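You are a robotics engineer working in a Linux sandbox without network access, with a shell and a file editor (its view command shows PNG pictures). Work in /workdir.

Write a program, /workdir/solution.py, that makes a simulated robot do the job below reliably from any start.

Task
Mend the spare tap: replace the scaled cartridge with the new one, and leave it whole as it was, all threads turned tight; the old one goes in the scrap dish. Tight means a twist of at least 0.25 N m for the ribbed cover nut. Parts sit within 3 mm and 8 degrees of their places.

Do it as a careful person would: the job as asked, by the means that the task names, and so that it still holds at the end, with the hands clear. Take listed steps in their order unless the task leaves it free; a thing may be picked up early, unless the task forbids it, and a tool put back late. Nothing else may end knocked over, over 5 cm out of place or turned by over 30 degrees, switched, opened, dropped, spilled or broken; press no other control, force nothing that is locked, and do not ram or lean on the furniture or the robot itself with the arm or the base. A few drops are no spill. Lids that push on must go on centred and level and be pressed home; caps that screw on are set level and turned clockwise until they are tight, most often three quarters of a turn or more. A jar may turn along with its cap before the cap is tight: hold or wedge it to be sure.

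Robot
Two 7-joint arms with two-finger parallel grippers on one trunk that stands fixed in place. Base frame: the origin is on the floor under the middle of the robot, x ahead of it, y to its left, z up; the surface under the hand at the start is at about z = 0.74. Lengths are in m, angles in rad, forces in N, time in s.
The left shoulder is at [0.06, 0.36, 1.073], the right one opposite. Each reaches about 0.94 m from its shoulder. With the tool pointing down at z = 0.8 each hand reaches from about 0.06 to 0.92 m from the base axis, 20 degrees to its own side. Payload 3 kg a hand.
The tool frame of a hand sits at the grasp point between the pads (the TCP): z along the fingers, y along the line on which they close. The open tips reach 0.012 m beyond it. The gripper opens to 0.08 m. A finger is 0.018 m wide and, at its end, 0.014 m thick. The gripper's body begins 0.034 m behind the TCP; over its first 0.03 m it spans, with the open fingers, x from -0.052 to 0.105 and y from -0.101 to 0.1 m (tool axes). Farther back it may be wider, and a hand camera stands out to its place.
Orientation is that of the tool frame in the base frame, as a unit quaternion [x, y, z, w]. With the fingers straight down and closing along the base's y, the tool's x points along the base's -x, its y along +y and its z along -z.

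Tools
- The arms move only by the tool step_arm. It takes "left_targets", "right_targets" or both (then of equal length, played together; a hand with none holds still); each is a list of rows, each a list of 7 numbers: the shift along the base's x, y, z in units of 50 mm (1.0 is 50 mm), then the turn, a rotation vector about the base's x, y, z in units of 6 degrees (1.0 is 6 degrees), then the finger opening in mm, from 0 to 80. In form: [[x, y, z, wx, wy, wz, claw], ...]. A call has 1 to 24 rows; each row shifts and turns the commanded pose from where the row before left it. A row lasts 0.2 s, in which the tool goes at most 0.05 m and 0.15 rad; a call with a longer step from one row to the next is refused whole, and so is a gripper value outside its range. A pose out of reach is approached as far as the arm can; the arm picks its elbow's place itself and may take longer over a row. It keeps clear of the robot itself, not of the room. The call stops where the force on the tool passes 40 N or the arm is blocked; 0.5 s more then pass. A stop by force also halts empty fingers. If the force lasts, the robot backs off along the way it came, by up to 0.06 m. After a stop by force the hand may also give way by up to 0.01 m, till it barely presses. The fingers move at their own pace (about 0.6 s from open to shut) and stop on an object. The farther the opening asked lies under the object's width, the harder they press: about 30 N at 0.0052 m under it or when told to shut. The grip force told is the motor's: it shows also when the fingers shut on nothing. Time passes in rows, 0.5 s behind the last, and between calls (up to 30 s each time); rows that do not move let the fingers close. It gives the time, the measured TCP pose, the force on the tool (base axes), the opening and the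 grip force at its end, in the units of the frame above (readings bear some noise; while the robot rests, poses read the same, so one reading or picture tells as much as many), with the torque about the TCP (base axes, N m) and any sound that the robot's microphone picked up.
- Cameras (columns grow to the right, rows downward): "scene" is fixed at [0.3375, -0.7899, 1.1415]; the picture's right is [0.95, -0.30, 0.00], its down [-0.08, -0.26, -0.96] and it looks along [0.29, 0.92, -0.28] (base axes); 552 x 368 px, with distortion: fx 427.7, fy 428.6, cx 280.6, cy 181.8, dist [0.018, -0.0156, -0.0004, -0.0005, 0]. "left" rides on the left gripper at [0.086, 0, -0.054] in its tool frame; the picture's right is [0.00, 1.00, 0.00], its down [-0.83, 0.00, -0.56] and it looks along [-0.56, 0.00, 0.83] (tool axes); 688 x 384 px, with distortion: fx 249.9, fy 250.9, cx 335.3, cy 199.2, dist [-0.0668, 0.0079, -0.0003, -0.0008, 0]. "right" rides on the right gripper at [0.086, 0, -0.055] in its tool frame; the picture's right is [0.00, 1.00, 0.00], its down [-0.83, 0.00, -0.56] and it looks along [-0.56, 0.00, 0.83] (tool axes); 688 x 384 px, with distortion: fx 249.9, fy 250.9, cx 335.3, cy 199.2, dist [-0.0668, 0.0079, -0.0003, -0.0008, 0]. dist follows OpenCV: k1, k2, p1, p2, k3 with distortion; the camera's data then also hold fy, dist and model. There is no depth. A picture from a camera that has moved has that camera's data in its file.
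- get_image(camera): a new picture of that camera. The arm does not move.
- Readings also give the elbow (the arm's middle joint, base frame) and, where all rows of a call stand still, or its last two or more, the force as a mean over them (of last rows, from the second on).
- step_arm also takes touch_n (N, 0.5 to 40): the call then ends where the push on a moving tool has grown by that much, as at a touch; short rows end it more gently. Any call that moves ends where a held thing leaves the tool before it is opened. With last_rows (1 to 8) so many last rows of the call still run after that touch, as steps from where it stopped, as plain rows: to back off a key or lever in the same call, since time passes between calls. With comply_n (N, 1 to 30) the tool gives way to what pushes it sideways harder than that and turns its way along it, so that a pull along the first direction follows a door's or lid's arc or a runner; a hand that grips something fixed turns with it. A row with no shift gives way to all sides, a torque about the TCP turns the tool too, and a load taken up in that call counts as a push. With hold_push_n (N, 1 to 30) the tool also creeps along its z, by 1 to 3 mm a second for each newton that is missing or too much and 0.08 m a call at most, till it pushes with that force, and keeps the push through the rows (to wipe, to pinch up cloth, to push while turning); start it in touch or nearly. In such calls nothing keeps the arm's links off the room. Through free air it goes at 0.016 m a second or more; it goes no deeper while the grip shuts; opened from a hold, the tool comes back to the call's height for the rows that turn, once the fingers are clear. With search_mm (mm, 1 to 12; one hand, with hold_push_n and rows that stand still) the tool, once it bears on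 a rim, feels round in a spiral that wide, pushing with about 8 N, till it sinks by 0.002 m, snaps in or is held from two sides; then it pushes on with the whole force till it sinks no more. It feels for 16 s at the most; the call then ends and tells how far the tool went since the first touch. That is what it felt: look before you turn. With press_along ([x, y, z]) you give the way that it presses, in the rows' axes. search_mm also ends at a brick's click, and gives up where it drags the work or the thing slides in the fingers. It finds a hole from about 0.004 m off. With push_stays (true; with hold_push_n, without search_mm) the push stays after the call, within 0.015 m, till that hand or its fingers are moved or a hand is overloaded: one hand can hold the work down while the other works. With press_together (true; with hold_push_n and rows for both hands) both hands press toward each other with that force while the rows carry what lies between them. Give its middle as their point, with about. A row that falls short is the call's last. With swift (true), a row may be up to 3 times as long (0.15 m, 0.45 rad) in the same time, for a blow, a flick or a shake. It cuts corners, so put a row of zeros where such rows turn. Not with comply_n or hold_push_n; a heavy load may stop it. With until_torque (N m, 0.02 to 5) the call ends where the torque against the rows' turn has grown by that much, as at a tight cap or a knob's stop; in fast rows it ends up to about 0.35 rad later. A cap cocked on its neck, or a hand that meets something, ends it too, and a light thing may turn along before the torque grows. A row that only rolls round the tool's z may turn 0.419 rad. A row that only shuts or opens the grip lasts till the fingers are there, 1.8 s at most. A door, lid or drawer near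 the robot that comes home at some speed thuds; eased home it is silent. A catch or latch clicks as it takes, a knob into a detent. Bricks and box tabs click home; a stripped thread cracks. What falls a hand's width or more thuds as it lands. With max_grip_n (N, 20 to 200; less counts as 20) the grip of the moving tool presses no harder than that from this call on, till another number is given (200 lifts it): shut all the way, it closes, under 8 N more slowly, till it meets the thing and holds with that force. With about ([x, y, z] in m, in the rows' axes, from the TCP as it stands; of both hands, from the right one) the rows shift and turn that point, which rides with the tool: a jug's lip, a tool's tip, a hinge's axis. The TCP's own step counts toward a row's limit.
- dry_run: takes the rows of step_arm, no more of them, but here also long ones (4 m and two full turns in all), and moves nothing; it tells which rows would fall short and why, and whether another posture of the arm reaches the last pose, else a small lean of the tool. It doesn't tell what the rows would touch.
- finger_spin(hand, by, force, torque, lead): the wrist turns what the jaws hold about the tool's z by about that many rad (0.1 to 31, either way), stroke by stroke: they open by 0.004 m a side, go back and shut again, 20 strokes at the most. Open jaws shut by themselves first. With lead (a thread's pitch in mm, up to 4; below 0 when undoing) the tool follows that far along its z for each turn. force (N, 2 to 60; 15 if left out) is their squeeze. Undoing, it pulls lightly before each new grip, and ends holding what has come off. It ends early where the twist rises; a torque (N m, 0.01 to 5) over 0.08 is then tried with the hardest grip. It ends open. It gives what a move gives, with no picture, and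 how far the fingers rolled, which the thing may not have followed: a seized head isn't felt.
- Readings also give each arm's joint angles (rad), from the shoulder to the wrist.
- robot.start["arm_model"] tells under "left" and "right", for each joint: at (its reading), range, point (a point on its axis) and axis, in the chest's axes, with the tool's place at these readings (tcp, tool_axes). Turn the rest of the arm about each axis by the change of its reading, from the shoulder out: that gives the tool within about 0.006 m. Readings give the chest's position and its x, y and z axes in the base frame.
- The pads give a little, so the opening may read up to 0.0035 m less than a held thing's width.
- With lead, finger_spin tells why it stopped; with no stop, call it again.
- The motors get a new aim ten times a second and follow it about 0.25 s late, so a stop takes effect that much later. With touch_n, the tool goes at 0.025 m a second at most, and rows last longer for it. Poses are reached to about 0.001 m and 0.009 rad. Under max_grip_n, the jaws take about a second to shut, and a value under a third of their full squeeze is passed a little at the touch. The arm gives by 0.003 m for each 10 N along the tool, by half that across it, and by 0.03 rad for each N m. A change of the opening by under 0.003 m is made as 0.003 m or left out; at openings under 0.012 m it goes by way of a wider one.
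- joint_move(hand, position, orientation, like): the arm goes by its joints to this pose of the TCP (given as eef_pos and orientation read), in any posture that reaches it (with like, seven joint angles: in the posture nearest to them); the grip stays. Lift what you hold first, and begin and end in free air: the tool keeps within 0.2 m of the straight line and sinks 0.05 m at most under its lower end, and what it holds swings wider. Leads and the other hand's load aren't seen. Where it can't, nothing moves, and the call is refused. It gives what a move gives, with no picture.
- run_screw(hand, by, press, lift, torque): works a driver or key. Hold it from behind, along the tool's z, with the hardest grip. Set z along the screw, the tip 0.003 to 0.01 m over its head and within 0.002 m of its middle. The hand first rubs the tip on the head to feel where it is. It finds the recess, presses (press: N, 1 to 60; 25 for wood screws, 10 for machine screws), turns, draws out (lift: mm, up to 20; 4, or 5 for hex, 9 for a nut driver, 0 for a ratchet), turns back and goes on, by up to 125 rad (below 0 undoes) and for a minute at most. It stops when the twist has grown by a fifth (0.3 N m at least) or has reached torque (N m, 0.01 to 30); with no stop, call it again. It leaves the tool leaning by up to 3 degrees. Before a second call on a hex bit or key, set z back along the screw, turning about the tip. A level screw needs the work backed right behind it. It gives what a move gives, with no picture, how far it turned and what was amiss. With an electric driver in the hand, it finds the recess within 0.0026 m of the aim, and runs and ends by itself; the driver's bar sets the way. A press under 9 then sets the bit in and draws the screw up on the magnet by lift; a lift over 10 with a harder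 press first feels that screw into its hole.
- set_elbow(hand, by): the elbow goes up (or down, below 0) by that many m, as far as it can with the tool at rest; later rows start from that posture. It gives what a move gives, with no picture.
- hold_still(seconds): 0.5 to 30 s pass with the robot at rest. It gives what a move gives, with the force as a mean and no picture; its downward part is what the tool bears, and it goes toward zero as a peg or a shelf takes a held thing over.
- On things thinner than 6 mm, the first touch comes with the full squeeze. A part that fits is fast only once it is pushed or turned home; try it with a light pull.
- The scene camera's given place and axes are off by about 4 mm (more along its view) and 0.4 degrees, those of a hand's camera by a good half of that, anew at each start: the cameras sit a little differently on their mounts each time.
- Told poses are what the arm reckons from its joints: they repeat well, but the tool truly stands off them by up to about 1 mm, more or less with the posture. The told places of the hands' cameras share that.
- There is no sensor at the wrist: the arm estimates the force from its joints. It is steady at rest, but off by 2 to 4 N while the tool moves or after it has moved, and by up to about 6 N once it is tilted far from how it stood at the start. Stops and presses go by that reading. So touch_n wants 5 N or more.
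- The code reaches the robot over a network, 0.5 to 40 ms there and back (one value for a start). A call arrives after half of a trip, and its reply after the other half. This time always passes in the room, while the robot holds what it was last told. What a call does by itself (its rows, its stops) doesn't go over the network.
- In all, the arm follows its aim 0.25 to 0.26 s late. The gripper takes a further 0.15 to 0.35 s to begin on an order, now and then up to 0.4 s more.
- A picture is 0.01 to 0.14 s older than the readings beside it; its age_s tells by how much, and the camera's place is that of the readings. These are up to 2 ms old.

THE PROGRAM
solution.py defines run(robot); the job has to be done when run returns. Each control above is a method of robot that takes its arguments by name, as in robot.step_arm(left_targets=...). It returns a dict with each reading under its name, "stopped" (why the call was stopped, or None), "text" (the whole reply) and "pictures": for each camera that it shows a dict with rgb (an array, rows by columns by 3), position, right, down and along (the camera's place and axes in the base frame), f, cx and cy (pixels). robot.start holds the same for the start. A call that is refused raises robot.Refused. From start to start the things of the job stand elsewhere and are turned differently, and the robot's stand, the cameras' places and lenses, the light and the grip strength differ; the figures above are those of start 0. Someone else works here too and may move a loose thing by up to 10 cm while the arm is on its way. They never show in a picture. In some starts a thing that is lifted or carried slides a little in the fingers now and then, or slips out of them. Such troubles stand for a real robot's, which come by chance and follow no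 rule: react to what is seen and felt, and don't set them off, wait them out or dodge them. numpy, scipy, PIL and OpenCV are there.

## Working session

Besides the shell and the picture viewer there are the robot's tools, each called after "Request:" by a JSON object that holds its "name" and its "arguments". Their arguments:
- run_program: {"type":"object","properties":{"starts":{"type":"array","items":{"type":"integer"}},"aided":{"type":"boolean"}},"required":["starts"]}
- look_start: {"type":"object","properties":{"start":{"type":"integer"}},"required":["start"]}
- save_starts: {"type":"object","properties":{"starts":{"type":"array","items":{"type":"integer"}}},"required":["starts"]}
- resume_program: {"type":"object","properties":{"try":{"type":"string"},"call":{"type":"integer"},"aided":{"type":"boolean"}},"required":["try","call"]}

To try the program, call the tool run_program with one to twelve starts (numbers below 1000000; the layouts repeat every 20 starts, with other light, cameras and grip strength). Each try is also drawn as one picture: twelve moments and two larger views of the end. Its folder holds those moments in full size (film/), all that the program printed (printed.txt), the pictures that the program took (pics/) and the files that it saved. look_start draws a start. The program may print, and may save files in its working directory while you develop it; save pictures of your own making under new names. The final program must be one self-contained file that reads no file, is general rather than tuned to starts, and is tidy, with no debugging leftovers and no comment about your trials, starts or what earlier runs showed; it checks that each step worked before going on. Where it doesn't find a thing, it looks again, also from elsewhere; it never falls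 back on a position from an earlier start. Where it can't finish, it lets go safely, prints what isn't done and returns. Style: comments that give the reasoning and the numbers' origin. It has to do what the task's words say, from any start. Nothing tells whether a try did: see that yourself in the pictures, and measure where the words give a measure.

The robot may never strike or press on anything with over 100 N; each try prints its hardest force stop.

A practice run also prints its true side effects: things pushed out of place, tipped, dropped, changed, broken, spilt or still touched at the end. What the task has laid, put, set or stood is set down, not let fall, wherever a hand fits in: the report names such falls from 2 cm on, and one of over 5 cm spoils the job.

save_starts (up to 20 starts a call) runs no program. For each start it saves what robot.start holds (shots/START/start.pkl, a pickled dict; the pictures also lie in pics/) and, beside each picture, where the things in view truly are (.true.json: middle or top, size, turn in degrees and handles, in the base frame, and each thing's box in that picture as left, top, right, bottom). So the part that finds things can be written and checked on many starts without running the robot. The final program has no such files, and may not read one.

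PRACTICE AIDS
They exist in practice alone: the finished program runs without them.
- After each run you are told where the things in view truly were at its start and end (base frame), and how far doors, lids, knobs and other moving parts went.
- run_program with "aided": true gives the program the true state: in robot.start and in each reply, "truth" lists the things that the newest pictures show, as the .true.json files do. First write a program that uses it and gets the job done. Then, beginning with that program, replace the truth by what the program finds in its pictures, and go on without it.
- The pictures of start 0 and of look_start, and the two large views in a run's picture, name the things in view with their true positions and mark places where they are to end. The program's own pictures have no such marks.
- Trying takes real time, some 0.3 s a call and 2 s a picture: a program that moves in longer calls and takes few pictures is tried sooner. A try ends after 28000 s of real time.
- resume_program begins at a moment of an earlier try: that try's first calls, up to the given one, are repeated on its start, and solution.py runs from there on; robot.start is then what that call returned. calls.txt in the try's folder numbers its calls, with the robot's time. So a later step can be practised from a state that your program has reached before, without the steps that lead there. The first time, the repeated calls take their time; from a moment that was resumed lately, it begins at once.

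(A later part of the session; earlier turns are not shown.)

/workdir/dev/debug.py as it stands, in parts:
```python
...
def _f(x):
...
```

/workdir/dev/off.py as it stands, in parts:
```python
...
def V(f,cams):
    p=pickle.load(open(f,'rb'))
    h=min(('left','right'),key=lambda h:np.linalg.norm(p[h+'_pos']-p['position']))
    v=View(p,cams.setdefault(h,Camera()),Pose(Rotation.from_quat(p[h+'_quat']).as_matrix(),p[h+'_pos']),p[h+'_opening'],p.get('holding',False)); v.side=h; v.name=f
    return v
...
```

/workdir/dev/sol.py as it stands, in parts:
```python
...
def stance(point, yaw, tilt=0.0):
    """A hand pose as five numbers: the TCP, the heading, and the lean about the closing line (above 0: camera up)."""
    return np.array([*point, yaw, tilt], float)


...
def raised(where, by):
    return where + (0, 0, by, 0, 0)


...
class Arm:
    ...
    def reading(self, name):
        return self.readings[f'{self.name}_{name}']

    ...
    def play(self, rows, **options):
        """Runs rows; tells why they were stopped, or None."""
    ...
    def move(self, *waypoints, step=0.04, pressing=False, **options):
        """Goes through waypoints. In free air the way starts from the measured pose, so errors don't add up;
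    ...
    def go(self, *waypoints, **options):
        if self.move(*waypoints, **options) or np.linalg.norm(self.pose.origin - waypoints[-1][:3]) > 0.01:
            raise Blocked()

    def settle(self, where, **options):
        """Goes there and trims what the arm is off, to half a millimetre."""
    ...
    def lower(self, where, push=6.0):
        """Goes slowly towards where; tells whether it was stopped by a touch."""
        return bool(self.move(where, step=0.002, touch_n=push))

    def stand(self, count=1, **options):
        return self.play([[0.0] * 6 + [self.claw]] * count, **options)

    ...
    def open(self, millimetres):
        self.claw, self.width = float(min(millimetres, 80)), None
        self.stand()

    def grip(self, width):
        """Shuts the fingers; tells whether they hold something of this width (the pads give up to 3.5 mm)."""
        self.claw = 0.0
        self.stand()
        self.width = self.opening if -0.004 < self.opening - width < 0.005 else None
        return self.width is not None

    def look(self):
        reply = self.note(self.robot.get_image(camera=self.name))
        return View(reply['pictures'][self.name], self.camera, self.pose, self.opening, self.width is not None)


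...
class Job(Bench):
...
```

```bash
cd /workdir && d=$(ls -d runs/*_start52 | tail -1); ls $d | grep -v '^V'; ls $d/film; dev/L 53 630 660 200; dev/L 49 620 690 200
```

```text
calls.txt
film
film.png
log.txt
map.pkl
pics
printed.txt
solution.py
00_0s.png
01_24s.png
02_54s.png
03_89s.png
04_119s.png
05_152s.png
06_192s.png
07_243s.png
08_306s.png
09_424s.png
10_531s.png
11_636s.png
 632 grip(0.044) -> True @[324.2 6.4 759.5 -11. -0.2] F[1.0, 0.2, -1.0] T0.21 op43.4 g32.9
 640 lower([468.8 24.6 882.5 1. -0.2]) -> True @[468.5 24.6 890.8 0.6 -0.5] F[0.5, -0.4, 1.0] T0.44 op42.7 g30.5
 640 work_in([468.8 24.6 888.5 1. -0.2], 0.003) -> 0.002304 
 649 lower([468.6 24.6 909.6 1.1 0. ]) -> True @[468.5 24.3 917.5 1.1 0.3] F[0.9, 0.7, 0.3] T0.21 op0.0 g24.5
 651 << heard: snap
 652 << heard: pop
 652 !! press_handle_on Blocked()
 652 press_handle_on()
 654 !! feel Blocked()
 654 !! press_handle_on Blocked()
 654 press_handle_on()
 654 survey(0)
 657 !! survey Blocked()
 657 !! press_handle_on Blocked()
 657 press_handle_on()
 657 survey(0)
 658 !! survey Blocked()
 658 !! press_handle_on Blocked()
 658 press_handle_on()
 658 survey(0)
 660 !! survey Blocked()
 660 !! press_handle_on Blocked()
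 660 press_handle_on()
 660 survey(0)
 622 lower([467.8 74.1 870. 1.1 0. ]) -> True @[467.7 73.5 878.5 1.4 -0. ] F[0.1, 0.1, -0.2] T-0.03 op38.7 g0.2
 623 feel(cover nut) -> 0.0005 
 623 press_handle_on()
 623 inspect(handle, [420.4 249.3 765.5])
 629 candidates([V35,V36], handle) -> [P([436.3 248.1 740. ] y176.7 l0.0 ag0.84 ex2704 [0.84]),P([436.1 248.3 740. ] y176.9 l0.0 ag0.84 ex2702 [0.84])] 
 629 -> P([435.6 248.1 740. ] y176.6 l0.0 ag0.84 ex2707 [0.84]) T[0.397, 0.251, 0.763] y-93.0 t0 z[0.74, 0.786] @V36
 642 lower([435.6 248.1 759. -3.4 0. ], 8) -> False @[435.7 248.2 757.1 -3.3 0.1] F[-0.4, 0.4, -0.2] T-0.04 op65.8 g0.0
 646 grip(0.044) -> True @[435.7 248. 759.1 -3.7 0.1] F[0.2, 0.3, -0.7] T-0.09 op43.7 g25.1
 658 lower([467.8 74.1 882.1 0.8 0.1]) -> True @[467.7 74.1 890.3 0.8 -0.1] F[0.2, 0.7, 0.2] T-0.05 op43.7 g24.8
 658 work_in([467.8 74.1 888.1 0.8 0.1], 0.003) -> 0.0022 
 667 lower([467.8 74.1 909.6 1.1 0. ]) -> True @[467.3 73.9 917.4 1.1 -0.1] F[-0.2, -0.7, -0.6] T0.1 op0.0 g19.0
 669 << heard: snap
 670 << heard: pop
 677 << heard: snap
 677 lower([467.8 74.1 907.3 1.1 0. ]) -> True @[468.9 74.9 915.4 1.1 -0.2] F[0.9, 1.3, 3.5] T-0.06 op0.0 g18.7
 678 feel(handle) -> 0.0001 
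 684 final handle P([467.8 74.2 869. ] y-178.6 l0.0 ag0.89 ex2862 [0.89]) T[0.428, 0.073, 0.892] y-89.0 t0 z[0.869, 0.914] @V39
 688 END tap P([467.8 74.1 740. ] y-178.9 l0.0) left mount [ 0.0017 -0.0022 -0.0014 0.0037 -0.0055 -0.0005] pics 40 real 624 cpu 31
```

View /workdir/runs/023_start52/film.png

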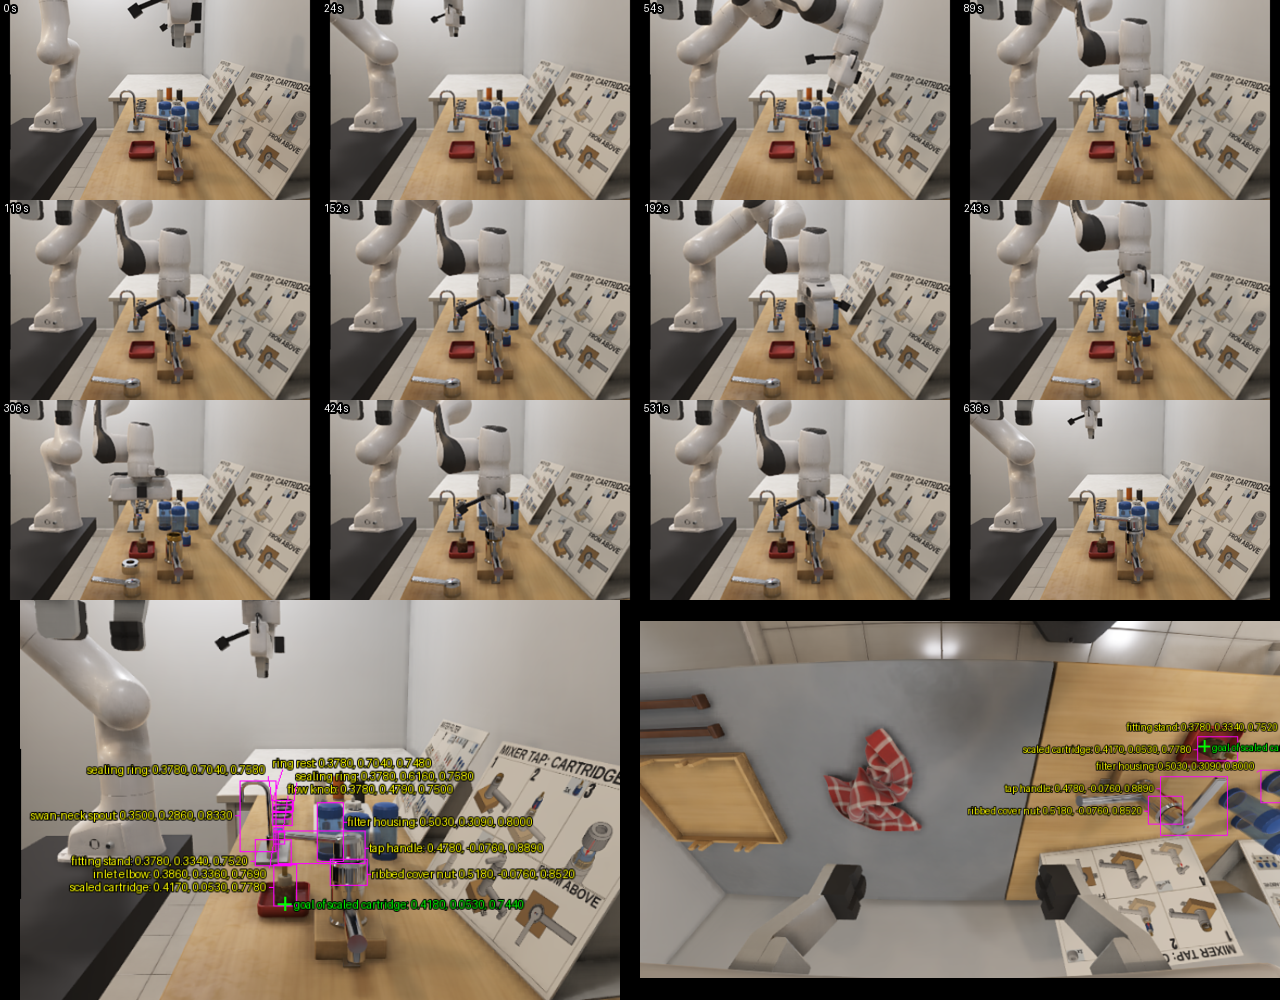

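```bash
cd /workdir && cat dev/x1.py; cat mk.sh
```

```text
def run(robot):
    j = Job(robot); arm = j.arm = j.main = j.arms[0]
    arm.claw = 0; h = arm.here
    kind = 0 if arm.opening < 0.02 else 1 if arm.opening > 0.048 else 2
    above = (0.042, 0.07, 0.036)[kind]
    home = stance((0.5174, 0.0236, h[2] - above), round(h[3] / 5) * 5)
    if kind == 0: home[:2] = h[:2]
    start = (0.032, 0.03, 0.026)[kind]
    ex = tool(home).axes[:, 0]; ey = tool(home).axes[:, 1]
    cases = [(3,0,0,0),(-3,0,0,0),(0,3,0,0),(5,0,0,0),(-5,0,0,0)] + ([] if kind == 1 else [(0,0,7,0),(0,0,-11,0),(3,0,6,0)]) + [(0,0,0,5),(0,0,0,-5),(0,0,0,10),(0,0,0,0)]
    heard = lambda: [l for l in arm.readings['text'].split('\n') if 'heard' in l]
    Z = lambda: round((arm.height - home[2]) * 1000, 1)
    goal = (1.5, 8.5, 3)[kind]
    for dx, dy, yaw, tilt in cases:
        w = home + np.r_[(dx * ex + dy * ey) / 1000, yaw, tilt]
        arm.settle(raised(w, start + 0.004), step=0.01)
        r = arm.move(raised(w, -0.006), step=0.002, touch_n=6)
        out = [Z()]
        if Z() > goal and (kind or Z() > 10):
            t0 = arm.readings['time_s']
            r = arm.stand(2, hold_push_n=8, search_mm=8); out += ['S', Z(), '%.0fs' % (arm.readings['time_s'] - t0), ((arm.here - w)[:2] * 1000).round(1), (r or '')[:60]] + heard()
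            if cases.index((dx, dy, yaw, tilt)) == 0: print(arm.readings['text'][:600])
        if kind != 1:
            for d in (4, 4, 4, -16, -4, -4):
                if Z() < goal: break
                n = abs(d) // 2
                arm.play([[0, 0, 0, 0, 0, d / 6 / n, 0]] * n + [[0] * 7] * 3, hold_push_n=6); out += ['Y', Z()] + heard()
        arm.aim = arm.pose
        arm.move(raised(arm.here, start + 0.008 - Z() / 1000), step=0.006); out += heard()
        arm.look(); t = [(t['tilt'], t['yaw']) for t in arm.readings['truth'] if ('new', 'nut', 'handle')[kind] in t['name']]
        print((dx, dy, yaw, tilt), *out, *t, round(arm.here[3]))
#!/bin/bash
cd /workdir; cat src/[a-z]_*.py > solution.py
[ "$1" != clean ] && cat dev/debug.py $1 >> solution.py
python -m py_compile solution.py && wc -l solution.py
```

```bash
cd /workdir && cat > dev/x1.py <<'EOF'

def run(robot):
    j = Job(robot); arm = j.arm = j.main = j.arms[0]
    arm.claw = 0; h = arm.here
    def say(tag, pic=False):
        heard = [l for l in arm.readings['text'].split('\n') if 'heard' in l]
        s = (tag, _f(arm.here), arm.reading('ft_force'), heard, (arm.readings['stopped'] or '')[:60])
        if pic:
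            arm.look(); s += tuple((t['centre'], t['tilt'], t['yaw'], t['foot_top_z']) for t in arm.readings['truth'] if 'tap handle' in t['name'])
        print(*s)
    say('start', True)
    arm.stand(8, hold_push_n=30); print(arm.readings['text'][:700]); say('push', True)
    arm.stand(2); say('wait', True)
    for k in range(8):
        arm.play([[0, 0, 0.002 / 0.05, 0, 0, 0, 0]]); say('up2')
    say('end', True)
EOF
./mk.sh dev/x1.py
```

```text
1406 solution.py
```

Request:
{"name": "resume_program", "arguments": {"try": "runs/023_start52", "call": 330, "aided": true}}

```text
start 52: the program ran to its end; ended at 620 s after 14 calls; force stops 0; side effects: tap handle is still touched; picture: runs/024_start52/film.png
truly, at the start (base frame, m): new cartridge middle [0.576, 0.117, 0.774], turned 125.0 degrees; ribbed cover nut middle [0.518, -0.076, 0.852], turned -90.0 degrees; tap handle middle [0.479, -0.076, 0.892], turned -90.0 degrees; scrap dish top [0.418, 0.053, 0.744], turned -91.0 degrees; filter housing middle [0.623, 0.309, 0.8], turned 90.0 degrees; filter housing middle [0.553, 0.219, 0.8], turned 90.0 degrees; filter housing middle [0.503, 0.309, 0.8], turned 90.0 degrees; swan-neck spout middle [0.35, 0.286, 0.833], turned -90.0 degrees; inlet elbow middle [0.386, 0.336, 0.769], turned -90.0 degrees; fitting stand middle [0.378, 0.334, 0.752], turned -90.0 degrees; leaflet middle [0.805, -0.027, 0.873], turned -81.0 degrees; leaflet middle [0.797, 0.564, 0.873], turned -90.0 degrees
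truly, at the end (base frame, m): new cartridge middle [0.516, -0.077, 0.859], turned -91.0 degrees; ribbed cover nut middle [0.518, -0.076, 0.852], turned 154.0 degrees; tap handle middle [0.478, -0.077, 0.893], turned -89.0 degrees; scaled cartridge middle [0.417, 0.053, 0.778], turned -86.0 degrees; scrap dish top [0.418, 0.053, 0.744], turned -91.0 degrees; scrap dish middle [0.418, 0.053, 0.751], turned 89.0 degrees; leaflet middle [0.805, -0.027, 0.873], turned -81.0 degrees; filter housing middle [0.553, 0.219, 0.8], turned 90.0 degrees; filter housing middle [0.503, 0.309, 0.8], turned 90.0 degrees; swan-neck spout middle [0.35, 0.286, 0.833], turned -90.0 degrees; filter housing middle [0.623, 0.309, 0.8], turned 90.0 degrees; red tea towel middle [0.528, -0.664, 0.763], its own corners [[0.494, -0.58, 0.741], [0.435, -0.669, 0.742], [0.495, -0.785, 0.754], [0.663, -0.584, 0.741]], 19% lying open
start [ 349.9 -498.7 1149.3    0.2   -0.1] [-0.5, -0.4, 0.5] [] stopped in row 16 (left hand): the force on the tool changed ([0.478, -0.077, 0.893], 0, -89.0, [0.87, 0.916])
time_s: 613.4
left_eef_pos: [0.5186, -0.0765, 0.9176]
left_orientation: [-0.005, 1.0, 0.0, 0.0]
left_ft_force: [0.4, -1.9, 0.8]
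left_mean force: [0.34, -1.81, 0.95]
left_torque: [0.06, 0.04, -0.06]
left_opening: 0.0
left_grip_force: 24.1
left_joint angles: [0.127, 0.548, 0.698, 1.869, -0.447, 0.885, 1.054]
left_elbow: [0.2701, 0.2799, 1.3098]
right_eef_pos: [0.3497, -0.4994, 1.1069]
right_orientation: [-0.002, 1.0, -0.001, 0.001]
right_ft_force: [-0.5, 1.1, 1.3]
right_mean force: [-0.1, 0.39, 1.29]
right_torque: [-0.29, -0.08, 0.02]
right_opening: 0.0
right_grip_force: 24.1
right_joint angles: [-0.606, -0.764, 0.134, 2.655, 0.096, 1.244, -0.543]
right_elbow: [-0.065, -0.2599, 1.358]
right jo
push [ 349.7 -499.4 1106.9    0.2   -0.1] [-0.5, 1.1, 1.3] []  ([0.478, -0.077, 0.893], 0, -89.0, [0.87, 0.916])
wait [ 349.7 -499.5 1107.3    0.2   -0.1] [-0.5, 1.2, 1.3] []  ([0.478, -0.077, 0.893], 0, -89.0, [0.87, 0.916])
up2 [ 349.9 -499.4 1108.8    0.2   -0.1] [-0.5, 1.4, 0.7] [] 
up2 [ 349.8 -499.3 1110.9    0.2   -0.2] [-0.3, 1.1, 0.0] [] 
up2 [ 349.9 -499.4 1113.7    0.2   -0.1] [-0.2, 1.1, -0.4] [] 
up2 [ 349.9 -499.2 1115.     0.2   -0.1] [-0.3, 0.6, -0.2] [] 
up2 [ 349.5 -499.4 1117.1    0.2   -0.1] [-0.2, 0.4, 0.0] [] 
up2 [ 349.7 -499.3 1119.2    0.2   -0.1] [-0.5, 0.5, 0.2] [] 
up2 [ 349.8 -499.3 1121.3    0.2   -0.2] [-0.1, 0.7, 0.2] [] 
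up2 [ 349.7 -499.3 1123.5    0.2   -0.1] [-0.1, 0.4, 0.8] [] 
end [ 349.7 -499.3 1123.5    0.2   -0.1] [-0.1, 0.4, 0.8] []  ([0.478, -0.077, 0.893], 0, -89.0, [0.87, 0.916])
```

```bash
cd /workdir && sed -i 's/j.arms\[0\]/j.arms[1]/; s/ print(arm.readings\[.text.\]\[:700\]);//' dev/x1.py && ./mk.sh dev/x1.py
```

```text
1406 solution.py
```

Request:
{"name": "resume_program", "arguments": {"try": "runs/023_start52", "call": 330, "aided": true}}

```text
start 52: the program ran to its end; ended at 619 s after 14 calls; force stops 0; side effects: none; picture: runs/025_start52/film.png
truly, at the start (base frame, m): new cartridge middle [0.576, 0.117, 0.774], turned 125.0 degrees; ribbed cover nut middle [0.518, -0.076, 0.852], turned -90.0 degrees; tap handle middle [0.479, -0.076, 0.892], turned -90.0 degrees; scrap dish top [0.418, 0.053, 0.744], turned -91.0 degrees; filter housing middle [0.623, 0.309, 0.8], turned 90.0 degrees; filter housing middle [0.553, 0.219, 0.8], turned 90.0 degrees; filter housing middle [0.503, 0.309, 0.8], turned 90.0 degrees; swan-neck spout middle [0.35, 0.286, 0.833], turned -90.0 degrees; inlet elbow middle [0.386, 0.336, 0.769], turned -90.0 degrees; fitting stand middle [0.378, 0.334, 0.752], turned -90.0 degrees; leaflet middle [0.805, -0.027, 0.873], turned -81.0 degrees; leaflet middle [0.797, 0.564, 0.873], turned -90.0 degrees
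truly, at the end (base frame, m): ribbed cover nut middle [0.518, -0.076, 0.852], turned 154.0 degrees; tap handle middle [0.478, -0.076, 0.889], turned -91.0 degrees; scaled cartridge middle [0.417, 0.053, 0.778], turned -86.0 degrees; scrap dish top [0.418, 0.053, 0.744], turned -91.0 degrees; scrap dish middle [0.418, 0.053, 0.751], turned 89.0 degrees; leaflet middle [0.805, -0.027, 0.873], turned -81.0 degrees; filter housing middle [0.553, 0.219, 0.8], turned 90.0 degrees; filter housing middle [0.503, 0.309, 0.8], turned 90.0 degrees; swan-neck spout middle [0.35, 0.286, 0.833], turned -90.0 degrees; filter housing middle [0.623, 0.309, 0.8], turned 90.0 degrees
start [518.5 -76.6 917.6   0.6   0. ] [0.4, -1.9, 1.1] [] stopped in row 16 (left hand): the force on the tool changed ([0.478, -0.077, 0.893], 0, -89.0, [0.87, 0.916])
push [518.7 -76.6 916.2   0.5  -0.1] [-7.2, 4.8, 29.5] ['heard: snap']  ([0.479, -0.076, 0.892], 0, -89.0, [0.869, 0.915])
wait [518.7 -76.7 916.2   0.5  -0.2] [-7.3, 4.8, 29.3] []  ([0.479, -0.076, 0.892], 0, -89.0, [0.869, 0.915])
up2 [520.6 -76.7 915.3   0.6  -0.3] [-0.8, 2.4, 26.4] [] 
up2 [520.6 -76.7 915.3   0.6  -0.3] [0.4, 0.9, 21.5] [] 
up2 [520.6 -76.7 915.3   0.6  -0.3] [1.4, -0.5, 17.3] [] 
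up2 [520.6 -76.7 915.3   0.6  -0.3] [2.4, -1.6, 13.2] [] 
up2 [520.4 -76.5 915.5   0.6  -0.2] [2.9, -2.2, 9.3] [] 
up2 [519.8 -76.2 916.1   0.6  -0.2] [2.8, -1.8, 6.4] [] 
up2 [518.4 -76.2 915.5   0.6   0. ] [0.0, -0.4, 0.4] ['heard: pop'] 
up2 [518.5 -76.3 917.9   0.6   0. ] [0.1, -0.6, -0.2] [] 
end [518.5 -76.3 917.9   0.6   0. ] [0.1, -0.6, -0.2] []  ([0.478, -0.076, 0.889], 3, -91.0, [0.863, 0.915])
```

```bash
cd /workdir && cat > dev/x1.py <<'EOF'

def run(robot):
    j = Job(robot); arm = j.arm = j.main = j.arms[1]
    arm.claw = 0; h = arm.here
    def say(tag, pic=True):
        heard = [l[7:] for l in arm.readings['text'].split('\n') if 'heard' in l]
        s = (tag, _f(arm.here), arm.reading('ft_force'), *heard)
        if pic:
            arm.look(); s += tuple((t['centre'][0], t['centre'][2], t['tilt'], t['foot_top_z']) for t in arm.readings['truth'] if 'tap handle' in t['name'])
        print(*s)
    arm.stand(8, hold_push_n=30); say('push')
    for k in range(8):
        arm.play([[0, 0, 0.002 / 0.05, 0, 0, 0, 0]]); say('up2')
    top = stance((0.5183, -0.0758, 0.9156), 0)
    for n, dx in ((20, 0), (24, 0), (24, -3), (24, 3), (30, -4)):
        w = top + (dx / 1000, 0, 0, 0, 0)
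        arm.aim = arm.pose; arm.settle(raised(w, 0.01))
        arm.lower(raised(w, -0.006)); say(('touch', n, dx))
        arm.stand(8, hold_push_n=n); say('push')
        arm.play([[0, 0, 0.025 / 0.05, 0, 0, 0, 0]]); say('up')
EOF
./mk.sh dev/x1.py
```

```text
1410 solution.py
```

Request:
{"name": "resume_program", "arguments": {"try": "runs/023_start52", "call": 330, "aided": true}}

```text
start 52: the program ran to its end; ended at 651 s after 59 calls; force stops 1, the hardest at 40 N; side effects: none; picture: runs/026_start52/film.png
truly, at the start (base frame, m): new cartridge middle [0.576, 0.117, 0.774], turned 125.0 degrees; ribbed cover nut middle [0.518, -0.076, 0.852], turned -90.0 degrees; tap handle middle [0.479, -0.076, 0.892], turned -90.0 degrees; scrap dish top [0.418, 0.053, 0.744], turned -91.0 degrees; filter housing middle [0.623, 0.309, 0.8], turned 90.0 degrees; filter housing middle [0.553, 0.219, 0.8], turned 90.0 degrees; filter housing middle [0.503, 0.309, 0.8], turned 90.0 degrees; swan-neck spout middle [0.35, 0.286, 0.833], turned -90.0 degrees; inlet elbow middle [0.386, 0.336, 0.769], turned -90.0 degrees; fitting stand middle [0.378, 0.334, 0.752], turned -90.0 degrees; leaflet middle [0.805, -0.027, 0.873], turned -81.0 degrees; leaflet middle [0.797, 0.564, 0.873], turned -90.0 degrees
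truly, at the end (base frame, m): ribbed cover nut middle [0.518, -0.076, 0.852], turned 154.0 degrees; tap handle middle [0.479, -0.076, 0.892], turned -90.0 degrees; scaled cartridge middle [0.417, 0.053, 0.778], turned -86.0 degrees; scrap dish top [0.418, 0.053, 0.744], turned -91.0 degrees; scrap dish middle [0.418, 0.053, 0.751], turned 89.0 degrees; leaflet middle [0.805, -0.027, 0.873], turned -81.0 degrees; filter housing middle [0.553, 0.219, 0.8], turned 90.0 degrees; swan-neck spout middle [0.35, 0.286, 0.833], turned -90.0 degrees; filter housing middle [0.503, 0.309, 0.8], turned 90.0 degrees; filter housing middle [0.623, 0.309, 0.8], turned 90.0 degrees
push [518.6 -76.3 916.4   0.5  -0.2] [-5.8, 5.1, 30.3] snap (0.479, 0.892, 0, [0.869, 0.915])
up2 [519.2 -76.8 916.3   0.6  -0.3] [-0.3, -0.3, 5.1] (0.479, 0.892, 0, [0.869, 0.915])
up2 [519.2 -76.8 916.3   0.6  -0.2] [-0.1, -0.6, 1.4] (0.479, 0.892, 0, [0.869, 0.915])
up2 [519.  -76.6 918.3   0.6  -0.2] [-0.3, -1.6, -0.2] (0.479, 0.892, 0, [0.869, 0.915])
up2 [519.2 -76.5 920.6   0.6  -0.2] [-0.7, -0.3, -1.2] (0.479, 0.892, 0, [0.869, 0.915])
up2 [518.9 -76.5 923.1   0.6  -0.2] [-0.9, -1.9, -0.5] (0.479, 0.892, 0, [0.869, 0.915])
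up2 [519.2 -76.6 924.3   0.6  -0.2] [-1.9, -0.8, -0.2] (0.479, 0.892, 0, [0.869, 0.915])
up2 [519.3 -76.4 926.5   0.6  -0.3] [-0.1, -0.6, -0.5] (0.479, 0.892, 0, [0.869, 0.915])
up2 [519.2 -76.5 928.8   0.6  -0.2] [-0.9, -0.4, -1.0] (0.479, 0.892, 0, [0.869, 0.915])
('touch', 20, 0) [518.2 -76.3 916.4   0.1  -0.2] [0.7, -0.9, 1.5] (0.479, 0.892, 0, [0.869, 0.915])
push [518.3 -76.4 916.3  -0.   -0.3] [-3.1, 2.0, 19.8] (0.479, 0.892, 0, [0.869, 0.915])
up [518.  -75.8 931.8   0.1  -0.2] [-0.8, -1.8, -0.9] (0.479, 0.892, 0, [0.869, 0.915])
('touch', 24, 0) [518.8 -75.8 916.1   0.1  -0.2] [1.4, -1.1, 2.4] (0.479, 0.892, 0, [0.869, 0.915])
push [518.8 -75.9 916.1  -0.   -0.2] [-4.2, 5.5, 25.2] (0.479, 0.892, 0, [0.869, 0.915])
up [518.4 -75.8 930.5   0.1  -0.2] [0.0, -2.5, -0.1] (0.479, 0.892, 0, [0.869, 0.915])
('touch', 24, -3) [516.  -75.8 916.3  -0.1  -0. ] [0.0, -2.1, 1.2] (0.479, 0.892, 0, [0.869, 0.915])
push [516.  -76.  916.3  -0.2  -0.2] [-3.3, 4.2, 23.4] (0.479, 0.892, 0, [0.869, 0.915])
up [515.6 -75.4 929.5  -0.2  -0.1] [-0.2, -1.0, -1.2] (0.479, 0.892, 0, [0.869, 0.915])
('touch', 24, 3) [521.2 -76.7 916.2   0.1  -0. ] [0.2, -1.1, 2.6] (0.479, 0.892, 0, [0.869, 0.915])
push [521.2 -77.  916.1  -0.   -0.1] [-4.8, 3.4, 24.2] (0.479, 0.892, 0, [0.869, 0.915])
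up [521.3 -76.4 930.9   0.1  -0.1] [-0.7, -1.7, -1.3] (0.479, 0.892, 0, [0.869, 0.915])
('touch', 30, -4) [513.9 -76.3 916.1   0.1   0. ] [-0.5, -2.0, 3.1] (0.479, 0.892, 0, [0.869, 0.915])
push [513.9 -76.6 916.1   0.1  -0.2] [-7.6, 5.6, 29.9] (0.479, 0.892, 0, [0.869, 0.915])
up [513.8 -76.3 928.    0.2   0. ] [1.3, -2.6, -0.7] (0.479, 0.892, 0, [0.869, 0.915])
```

```bash
cd /workdir && cat > dev/x1.py <<'EOF'

def run(robot):
    j = Job(robot); arm = j.arm = j.main = j.arms[1]
    arm.claw = 0; h = arm.here
    def T():
        arm.look(); return [(t['centre'][2], t['tilt']) for t in arm.readings['truth'] if 'tap handle' in t['name']][0]
    def H():
        h = arm.heard.replace('heard:', ''); arm.heard = ''; return h
    top = stance((0.5183, -0.0758, 0.9156), 0)
    hold = stance((0.5183, -0.0758, 0.888), 0)
    def fix(): arm.aim = arm.pose
    arm.go(raised(top, 0.02))
    for kind, n in (('t', 14), ('t', 18), ('t', 22), ('t', 26), ('h', 20), ('h', 23), ('h', 26), ('h', 23), ('g', 20), ('g', 24), ('g', 28), ('t', 22), ('t', 22)):
        out = [kind, n]
        fix(); arm.open(66); arm.settle(hold, step=0.01); arm.grip(0.044)
        arm.move(raised(hold, 0.025), step=0.008); fix(); arm.settle(raised(hold, 0.012)); out += [H(), '|']
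        arm.lower(raised(hold, -0.006)); out += [round(arm.height * 1000 - 888, 1), H(), '|']
        if kind == 'g':
            arm.stand(8, hold_push_n=n); out += [round(arm.height * 1000 - 888, 1), arm.reading('ft_force'), H()]
            arm.play([[0, 0, 0.0025 / 0.05, 0, 0, 0, 0]] * (n // 5)); out += ['up', arm.reading('ft_force'), H()]
            arm.open(66); fix(); arm.move(raised(top, 0.03)); fix(); out += [H(), T()]
        else:
            arm.open(66); arm.go(raised(top, 0.015)); arm.open(0); out += [T()]
            if kind == 't':
                r = arm.lower(raised(top, -0.022), n); out += [round(arm.height * 1000 - 915.6, 1), 'LIMIT' * ('limit' in (arm.readings['stopped'] or '')), H()]
            else:
                arm.lower(raised(top, -0.006)); arm.stand(8, hold_push_n=n); out += [arm.reading('ft_force'), H()]
            r = arm.move(raised(top, 0.03), step=0.02); fix(); out += ['up', 'STOP' if r else '', H(), T()]
        print(*out)
EOF
./mk.sh dev/x1.py
```

```text
1419 solution.py
```

Request:
{"name": "resume_program", "arguments": {"try": "runs/023_start52", "call": 330, "aided": true}}

```text
start 52: the program ran to its end; ended at 845 s after 200 calls; force stops 0; side effects: none; picture: runs/027_start52/film.png
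truly, at the start (base frame, m): new cartridge middle [0.576, 0.117, 0.774], turned 125.0 degrees; ribbed cover nut middle [0.518, -0.076, 0.852], turned -90.0 degrees; tap handle middle [0.479, -0.076, 0.892], turned -90.0 degrees; scrap dish top [0.418, 0.053, 0.744], turned -91.0 degrees; filter housing middle [0.623, 0.309, 0.8], turned 90.0 degrees; filter housing middle [0.553, 0.219, 0.8], turned 90.0 degrees; filter housing middle [0.503, 0.309, 0.8], turned 90.0 degrees; swan-neck spout middle [0.35, 0.286, 0.833], turned -90.0 degrees; inlet elbow middle [0.386, 0.336, 0.769], turned -90.0 degrees; fitting stand middle [0.378, 0.334, 0.752], turned -90.0 degrees; leaflet middle [0.805, -0.027, 0.873], turned -81.0 degrees; leaflet middle [0.797, 0.564, 0.873], turned -90.0 degrees
truly, at the end (base frame, m): ribbed cover nut middle [0.518, -0.076, 0.852], turned 154.0 degrees; tap handle middle [0.478, -0.076, 0.889], turned -91.0 degrees; scaled cartridge middle [0.417, 0.053, 0.778], turned -86.0 degrees; scrap dish top [0.418, 0.053, 0.744], turned -91.0 degrees; scrap dish middle [0.418, 0.053, 0.751], turned 89.0 degrees; leaflet middle [0.805, -0.027, 0.873], turned -81.0 degrees; filter housing middle [0.553, 0.219, 0.8], turned 90.0 degrees; swan-neck spout middle [0.35, 0.286, 0.833], turned -90.0 degrees; filter housing middle [0.503, 0.309, 0.8], turned 90.0 degrees; filter housing middle [0.623, 0.309, 0.8], turned 90.0 degrees
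t 14  | 0.0  | (0.893, 0) 1.7   up   (0.893, 0)
t 18  | 0.0  | (0.893, 0) 1.7   up   (0.893, 0)
t 22  | 0.1  | (0.893, 0) 0.7   snap up   (0.892, 0)
t 26  pop | 1.2  | (0.893, 0) 0.5   up   (0.889, 3)
h 20  snap pop | 3.0  | (0.893, 0) [-1.0, 4.1, 20.2]  up   (0.893, 0)
h 23  | 0.8  | (0.893, 0) [-3.8, 3.4, 22.3]  snap up   pop (0.889, 3)
h 26  snap pop | 2.7  | (0.893, 0) [-6.9, 4.1, 25.0]  snap up   pop (0.889, 3)
h 23  snap pop | 2.4  | (0.893, 0) [-5.8, 4.7, 23.8]  snap up   pop (0.889, 3)
g 20  snap pop | 2.7  | 1.2 [-5.3, 5.7, 19.2]  snap up [2.2, -5.6, -4.6]   pop (0.889, 3)
g 24  snap pop | 2.7  | 1.1 [-5.1, 5.2, 23.3]  snap up [1.2, -1.3, 4.0]   pop (0.889, 3)
g 28  snap pop | 2.5  | 1.1 [-8.2, 5.1, 25.7]  snap up [-0.9, -2.8, 1.6]   pop (0.889, 3)
t 22  snap pop | 3.0  | (0.893, 0) 1.1   up   (0.889, 3)
t 22  snap pop | 3.0  | (0.893, 0) 0.7   up   (0.889, 3)
```

```bash
cd /workdir && cat > dev/x1.py <<'EOF'

def run(robot):
    j = Job(robot); arm = j.arm = j.main = j.arms[1]
    arm.claw = 0; h = arm.here
    def T():
        arm.look(); return [(t['centre'][2], t['tilt'], t['yaw']) for t in arm.readings['truth'] if 'tap handle' in t['name']][0]
    def H():
        h = arm.heard.replace('heard:', ''); arm.heard = ''; return h
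    top = stance((0.5183, -0.0758, 0.9156), 0)
    hold = stance((0.5183, -0.0758, 0.888), 0)
    def fix(): arm.aim = arm.pose
    def pull():
        fix(); arm.open(66); arm.settle(hold, step=0.01); arm.grip(0.044); out = ['grip', H()]; z = arm.height; f0 = arm.reading('ft_force')[2]
        for k in range(14):
            arm.play([[0, 0, 0.0015 / 0.05, 0, 0, 0, 0]]); h = H(); out += ['%.1f/%.0f%s' % ((arm.height - z) * 1000, f0 - arm.reading('ft_force')[2], h)]
            if arm.height - z > 0.004: break
        fix(); arm.settle(raised(hold, 0.012)); arm.lower(raised(hold, -0.006)); arm.open(66); arm.go(raised(top, 0.015)); arm.open(0)
        print('   pull', *out, H())
    def touch(dx):
        w = top + (dx / 1000, 0, 0, 0, 0)
        arm.settle(raised(w, 0.008)); arm.lower(raised(w, -0.006)); a = H(); z = arm.height; arm.move(raised(top, 0.015), step=0.02); fix(); arm.stand(10)
        return ['touch', dx, round(z * 1000 - 915.6, 1), a, 'up', H(), T()]
    def regrip():
        arm.open(66); arm.settle(hold, step=0.01); arm.grip(0.044); a = H(); arm.open(66); b = H(); arm.go(raised(top, 0.015)); arm.open(0)
        return ['regrip', a, 'open', b, 'up', H(), T()]
    arm.go(raised(top, 0.02))
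    for k, then in enumerate((None, lambda: touch(0), lambda: touch(5), regrip, lambda: touch(5), regrip, lambda: touch(0))):
        if k:
            arm.lower(raised(top, -0.006)); arm.stand(8, hold_push_n=25); a = H(); arm.move(raised(top, 0.03), step=0.02); fix()
            print(k, 'press', a, 'up', H(), T(), *then())
        if k < 5: pull()
        else:
            fix(); arm.open(66); arm.settle(hold, step=0.01); arm.grip(0.044); arm.move(raised(hold, 0.025), step=0.008); fix(); arm.settle(raised(hold, 0.012))
            arm.lower(raised(hold, -0.006)); arm.open(66); arm.go(raised(top, 0.015)); arm.open(0); H()
EOF
./mk.sh dev/x1.py
```

```text
1424 solution.py
```

Request:
{"name": "resume_program", "arguments": {"try": "runs/023_start52", "call": 330, "aided": true}}

```text
start 52: the program ran to its end; ended at 798 s after 169 calls; force stops 0; side effects: none; picture: runs/028_start52/film.png
truly, at the start (base frame, m): new cartridge middle [0.576, 0.117, 0.774], turned 125.0 degrees; ribbed cover nut middle [0.518, -0.076, 0.852], turned -90.0 degrees; tap handle middle [0.479, -0.076, 0.892], turned -90.0 degrees; scrap dish top [0.418, 0.053, 0.744], turned -91.0 degrees; filter housing middle [0.623, 0.309, 0.8], turned 90.0 degrees; filter housing middle [0.553, 0.219, 0.8], turned 90.0 degrees; filter housing middle [0.503, 0.309, 0.8], turned 90.0 degrees; swan-neck spout middle [0.35, 0.286, 0.833], turned -90.0 degrees; inlet elbow middle [0.386, 0.336, 0.769], turned -90.0 degrees; fitting stand middle [0.378, 0.334, 0.752], turned -90.0 degrees; leaflet middle [0.805, -0.027, 0.873], turned -81.0 degrees; leaflet middle [0.797, 0.564, 0.873], turned -90.0 degrees
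truly, at the end (base frame, m): ribbed cover nut middle [0.518, -0.076, 0.852], turned 154.0 degrees; tap handle middle [0.479, -0.076, 0.893], turned -91.0 degrees; scaled cartridge middle [0.417, 0.053, 0.778], turned -86.0 degrees; scrap dish top [0.418, 0.053, 0.744], turned -91.0 degrees; scrap dish middle [0.418, 0.053, 0.751], turned 89.0 degrees; leaflet middle [0.805, -0.027, 0.873], turned -81.0 degrees; filter housing middle [0.553, 0.219, 0.8], turned 90.0 degrees; filter housing middle [0.503, 0.309, 0.8], turned 90.0 degrees; swan-neck spout middle [0.35, 0.286, 0.833], turned -90.0 degrees; filter housing middle [0.623, 0.309, 0.8], turned 90.0 degrees
   pull grip  0.7/1 2.7/2 4.2/3 
1 press  snap up  (0.892, 0, -90.0) touch 0 0.9  up  (0.892, 0, -90.0)
   pull grip  2.4/2 pop 2.4/5 3.8/6 5.0/6 
2 press  snap up  pop (0.889, 2, -91.0) touch 5 0.4  snap up  (0.891, 0, -91.0)
   pull grip  pop 1.3/-0 2.8/4 4.7/4 
3 press  snap up  pop (0.889, 3, -91.0) regrip  snap open  up  (0.892, 0, -91.0)
   pull grip  pop 1.6/-2 2.6/2 4.4/2 
4 press  snap up  pop (0.889, 3, -91.0) touch 5 0.4  snap up  (0.892, 0, -91.0)
   pull grip  pop 1.9/1 2.3/1 4.2/3 
5 press  snap up  pop (0.889, 3, -91.0) regrip  snap open  pop up  (0.889, 3, -91.0)
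6 press  snap up  pop (0.889, 3, -91.0) touch 0 0.6  snap up  (0.892, 0, -91.0)
```

```bash
cd /workdir && awk '$1>=85 && $1<=125' runs/023_start52/log.txt | cut -c1-170; awk '$2>=92 && $2<=118' runs/023_start52/calls.txt | tr '\n' ';'
```

```text
  87     lower([518.2 -76.5 888.    0.4   0. ], 8) -> False @[517.7 -76.9 887.4   0.6   0.2] F[0.2, -1.4, 3.2] T0.1 op66.0 g0.1
  89     grip(0.044) -> True @[518.6 -75.8 887.9   0.    0. ] F[-0.7, 0.2, 0.9] T-0.01 op43.8 g31.0
  91       << heard: pop
  91    -> True 
  91   set_down([[0.0733,[ 390. -200.  740.]],[0.06721,[ 370. -110.  740.]],..], -0.1146, 1)
 100     lower([ 405.4 -199.7  744.     0.5   -0.1]) -> True @[ 406.  -199.9  758.8    0.6   -0. ] F[0.5, -1.0, 2.0] T0.07 op43.8 g30.5
 102    -> True 
 102  -> True 
 102 take_off(cover nut)
 112     lower([518.2 -76.5 870.    0.4   0. ]) -> True @[518.9 -76.9 878.8   0.2   0. ] F[-0.1, -3.0, 1.6] T0.17 op38.7 g0.0
 112   feel(cover nut) -> 0.0008 
 119     lower([518.2 -76.5 862.   11.4   0. ], 8) -> False @[518.1 -77.  862.1  11.3   0. ] F[-1.4, -2.6, 1.7] T0.08 op69.6 g0.0
 124     grip(0.051) -> True @[518.1 -75.8 862.   11.4   0.1] F[-2.6, 3.2, 2.6] T0.06 op51.3 g31.1
48 92.1 s dry_run;49 95.7 s step_arm;50 99.8 s step_arm;51 100.9 s step_arm;52 102.0 s step_arm;53 104.5 s step_arm;54 105.3 s step_arm;55 110.6 s step_arm;56 111.6 s step_arm;57 112.3 s step_arm;58 114.6 s step_arm;
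```

```bash
cd /workdir && awk '$2>=84 && $2<=92' runs/023_start52/calls.txt | tr '\n' ';'; cat > dev/x1.py <<'EOF'

def run(robot):
    j = Job(robot); arm = j.arm = j.main = j.arms[1]
    def T():
        arm.look(); return [(t['centre'][2], t['tilt'], t['yaw']) for t in arm.readings['truth'] if 'tap handle' in t['name']][0]
    def H():
        h = arm.heard.replace('heard:', ''); arm.heard = ''; return h
    top = stance((0.5183, -0.0758, 0.9156), 0)
    hold = stance((0.5183, -0.0758, 0.888), 0)
    def fix(): arm.aim = arm.pose
    def pull():
        fix(); arm.open(66); arm.settle(hold, step=0.01); arm.grip(0.044); out = ['grip', H()]; z = arm.height; f0 = arm.reading('ft_force')[2]
        for k in range(14):
            arm.play([[0, 0, 0.0015 / 0.05, 0, 0, 0, 0]]); h = H(); out += ['%.1f/%.0f%s' % ((arm.height - z) * 1000, f0 - arm.reading('ft_force')[2], h)]
            if arm.height - z > 0.005: break
        print('   pull', *out, H())
    print(_f(arm.here), arm.opening, T())
    arm.open(66); arm.settle(hold, step=0.01); arm.grip(0.044); a = H(); arm.open(66); print('regrip', a, 'open', H(), T())
    arm.go(raised(top, 0.015)); arm.open(0); arm.lower(raised(top, -0.006)); arm.stand(8, hold_push_n=25); a = H(); arm.move(raised(top, 0.03), step=0.02); fix()
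    print('press', a, 'up', H(), T())
    pull()
EOF
./mk.sh dev/x1.py
```

```text
43 84.1 s step_arm;44 86.8 s step_arm;45 87.7 s step_arm;46 89.3 s step_arm;47 90.8 s step_arm;1411 solution.py
```

Request:
{"name": "resume_program", "arguments": {"try": "runs/023_start52", "call": 44, "aided": true}}

```text
start 52: the program ran to its end; ended at 111 s after 26 calls; force stops 0; side effects: tap handle is still touched; picture: runs/029_start52/film.png
truly, at the start (base frame, m): new cartridge middle [0.576, 0.117, 0.774], turned 125.0 degrees; ribbed cover nut middle [0.518, -0.076, 0.852], turned -90.0 degrees; tap handle middle [0.479, -0.076, 0.892], turned -90.0 degrees; scrap dish top [0.418, 0.053, 0.744], turned -91.0 degrees; filter housing middle [0.623, 0.309, 0.8], turned 90.0 degrees; filter housing middle [0.553, 0.219, 0.8], turned 90.0 degrees; filter housing middle [0.503, 0.309, 0.8], turned 90.0 degrees; swan-neck spout middle [0.35, 0.286, 0.833], turned -90.0 degrees; inlet elbow middle [0.386, 0.336, 0.769], turned -90.0 degrees; fitting stand middle [0.378, 0.334, 0.752], turned -90.0 degrees; leaflet middle [0.805, -0.027, 0.873], turned -81.0 degrees; leaflet middle [0.797, 0.564, 0.873], turned -90.0 degrees
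truly, at the end (base frame, m): new cartridge middle [0.576, 0.117, 0.774], turned 125.0 degrees; ribbed cover nut middle [0.518, -0.076, 0.852], turned -90.0 degrees; tap handle middle [0.479, -0.076, 0.898], turned -90.0 degrees; scaled cartridge middle [0.517, -0.076, 0.859], turned -90.0 degrees; scrap dish top [0.418, 0.053, 0.744], turned -91.0 degrees; scrap dish middle [0.418, 0.053, 0.751], turned 89.0 degrees; leaflet middle [0.805, -0.027, 0.873], turned -81.0 degrees; filter housing middle [0.553, 0.219, 0.8], turned 90.0 degrees; filter housing middle [0.503, 0.309, 0.8], turned 90.0 degrees; swan-neck spout middle [0.35, 0.286, 0.833], turned -90.0 degrees; filter housing middle [0.623, 0.309, 0.8], turned 90.0 degrees; inlet elbow middle [0.386, 0.336, 0.769], turned -90.0 degrees
[517.8 -76.9 887.5   0.5   0.2] 0.066 (0.892, 0, -90.0)
regrip  open  (0.892, 0, -90.0)
press  up  (0.892, 0, -90.0)
   pull grip  0.0/1 0.0/6 4.2/4 pop 4.9/5 6.7/5
```

```bash
cd /workdir && cat dev/off.py; python - <<'EOF'
import cv2, numpy as np, glob
ims=[]
for r,n in (('023_start54',19),('023_start54',20),('023_start52',None),('023_start49',None),('023_start53',None),('023_start43',None)):
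    if n is None:
        import re
        L=[l for l in open(f'runs/{r}/log.txt') if 'candidates' in l and 'scaled cartridge' in l]
        print(L[0][:260]); n=int(re.search(r'V(\d+)',L[0]).group(1))
    im=cv2.imread(f'runs/{r}/V{n:03d}.png'); ims.append(cv2.resize(im[70:230,255:415],None,fx=2.4,fy=2.4,interpolation=cv2.INTER_CUBIC))
cv2.imwrite('v/a.png',np.vstack([np.hstack(ims[:3]),np.hstack(ims[3:])]))
EOF
```

```text
import sys,pickle,json,glob,os,time
sys.path.insert(0,'/workdir/dev')
import numpy as np,cv2
np.set_printoptions(precision=4, suppress=True, linewidth=170)
src=''.join(open(f).read() for f in sorted(glob.glob('/workdir/src/[a-z]_*.py')))
open('/workdir/dev/sol.py','w').write(src)
from sol import *
def V(f,cams):
    p=pickle.load(open(f,'rb'))
    h=min(('left','right'),key=lambda h:np.linalg.norm(p[h+'_pos']-p['position']))
    v=View(p,cams.setdefault(h,Camera()),Pose(Rotation.from_quat(p[h+'_quat']).as_matrix(),p[h+'_pos']),p[h+'_opening'],p.get('holding',False)); v.side=h; v.name=f
    return v
def bgr(v): return v.picture['rgb'][:,:,::-1].copy()
def grid_im(ims,cols):
    H=max(i.shape[0] for i in ims);W=max(i.shape[1] for i in ims)
    ims=[cv2.copyMakeBorder(i,0,H-i.shape[0],0,W-i.shape[1],0) for i in ims]
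    while len(ims)%cols: ims.append(np.zeros_like(ims[0]))
    return np.vstack([np.hstack(ims[i:i+cols]) for i in range(0,len(ims),cols)])
def calib(views,guess,cam):
    obs=[]
    for v in views:
        q=dot_pairs(v,guess,0.02)
        if q: obs.append((v,v.project(np.array(q[0][1:]))[0]))
    def res(x):
        d=flat(x[3])*DOT_GAP/2; P=np.array([x[:3]+d,x[:3]-d]); m=x[4:]
        return np.r_[np.concatenate([(v.project(P,m)[0]-uv).ravel() for v,uv in obs])/0.5,m[:3]/0.002,m[3:]/0.005,(x[2]-DOTS_Z)/0.0005]
    s=least_squares(res,np.r_[guess,90,np.zeros(6)],loss='soft_l1',x_scale=np.r_[[1e-3]*3,1,[1e-3]*3,[3e-3]*3])
    cam.mount=s.x[4:]; return s.x
def overlay(v,model,pose,r=45,size=220):
    g,w=model.match([v],pose.axes[None],pose.origin[None])
    c=v.project((pose@model.middle)[None])[0][0]; k=size/(2*r)
    M=np.float32([[k,0,size/2-k*c[0]],[0,k,size/2-k*c[1]]])
    im=cv2.warpAffine(bgr(v),M,(size,size),flags=cv2.INTER_CUBIC); im2=im.copy()
    uv=v.project(pose@model.points)[0]
    for q,gg,ww in zip(uv,g[0],w[0]):
        if ww>0.02:
            x,y=(q-c)*k+size/2; cv2.circle(im2,(int(x),int(y)),1,(0,255,0) if gg>0 else (0,0,255),-1)
    return np.vstack([im,im2])
def RV(run,n):
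    d=pickle.load(open(f'{run}/V{n:03d}.pkl','rb')); p=d['p']; p['rgb']=cv2.imread(f'{run}/V{n:03d}.png')[:,:,::-1].copy()
    c=Camera(); c.mount=d['mount']; c.wood=d['wood']
    v=View(p,c,Pose(*d['hand']),d['opening'],d['holding']); v.d=d; v.truth=d['truth']; v.side=d['side']; v.name=f'{run}/{n}'
    return v
def R_(s): return sorted(glob.glob(f'/workdir/runs/*_start{s}'))[-1]
def mapim(run):
    P,B=pickle.load(open(run+'/map.pkl','rb'))
    H=np.zeros((90,120)); ij=lambda P:(np.round((P[:,0]-0.1)/CELL).astype(int),np.round((P[:,1]+0.6)/CELL).astype(int))
    H[ij(B)]=0.02; np.maximum.at(H,ij(P),P[:,2]-TABLE+0.03)
    return cv2.resize(cv2.applyColorMap(np.uint8(np.clip(H/0.33,0,1)*255),cv2.COLORMAP_TURBO),None,fx=5,fy=5,interpolation=0)
 306     candidates([V19,V20], scaled cartridge) -> [P([418.2  53.4 744. ] y0.0 l0.0 ag0.14 ex278 [-0.34, -0.03, 0.8]),P([418.2  53.4 744. ] y0.0 l0.0 ag0.14 ex276 [-0.34, -0.03, 0.8])] 

 312     candidates([V19,V20], scaled cartridge) -> [P([371.4 -76.6 744. ] y0.0 l0.0 ag0.17 ex298 [-0.27, 0.03, 0.76]),P([371.  -76.2 744. ] y0.0 l0.0 ag0.16 ex288 [-0.28, 0.03, 0.73])] 

 330     candidates([V19,V20], scaled cartridge) -> [P([ 390.5 -121.   744. ] y0.0 l0.0 ag0.14 ex253 [-0.31, -0.06, 0.8]),P([ 390.5 -121.   744. ] y0.0 l0.0 ag0.14 ex253 [-0.31, -0.06, 0.8])] 

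 319     candidates([V19,V20], scaled cartridge) -> [P([ 337.4 -227.   744. ] y0.0 l0.0 ag0.13 ex275 [-0.37, 0.05, 0.71]),P([ 337.3 -227.   744. ] y0.0 l0.0 ag0.13 ex274 [-0.37, 0.05, 0.71])] 
```

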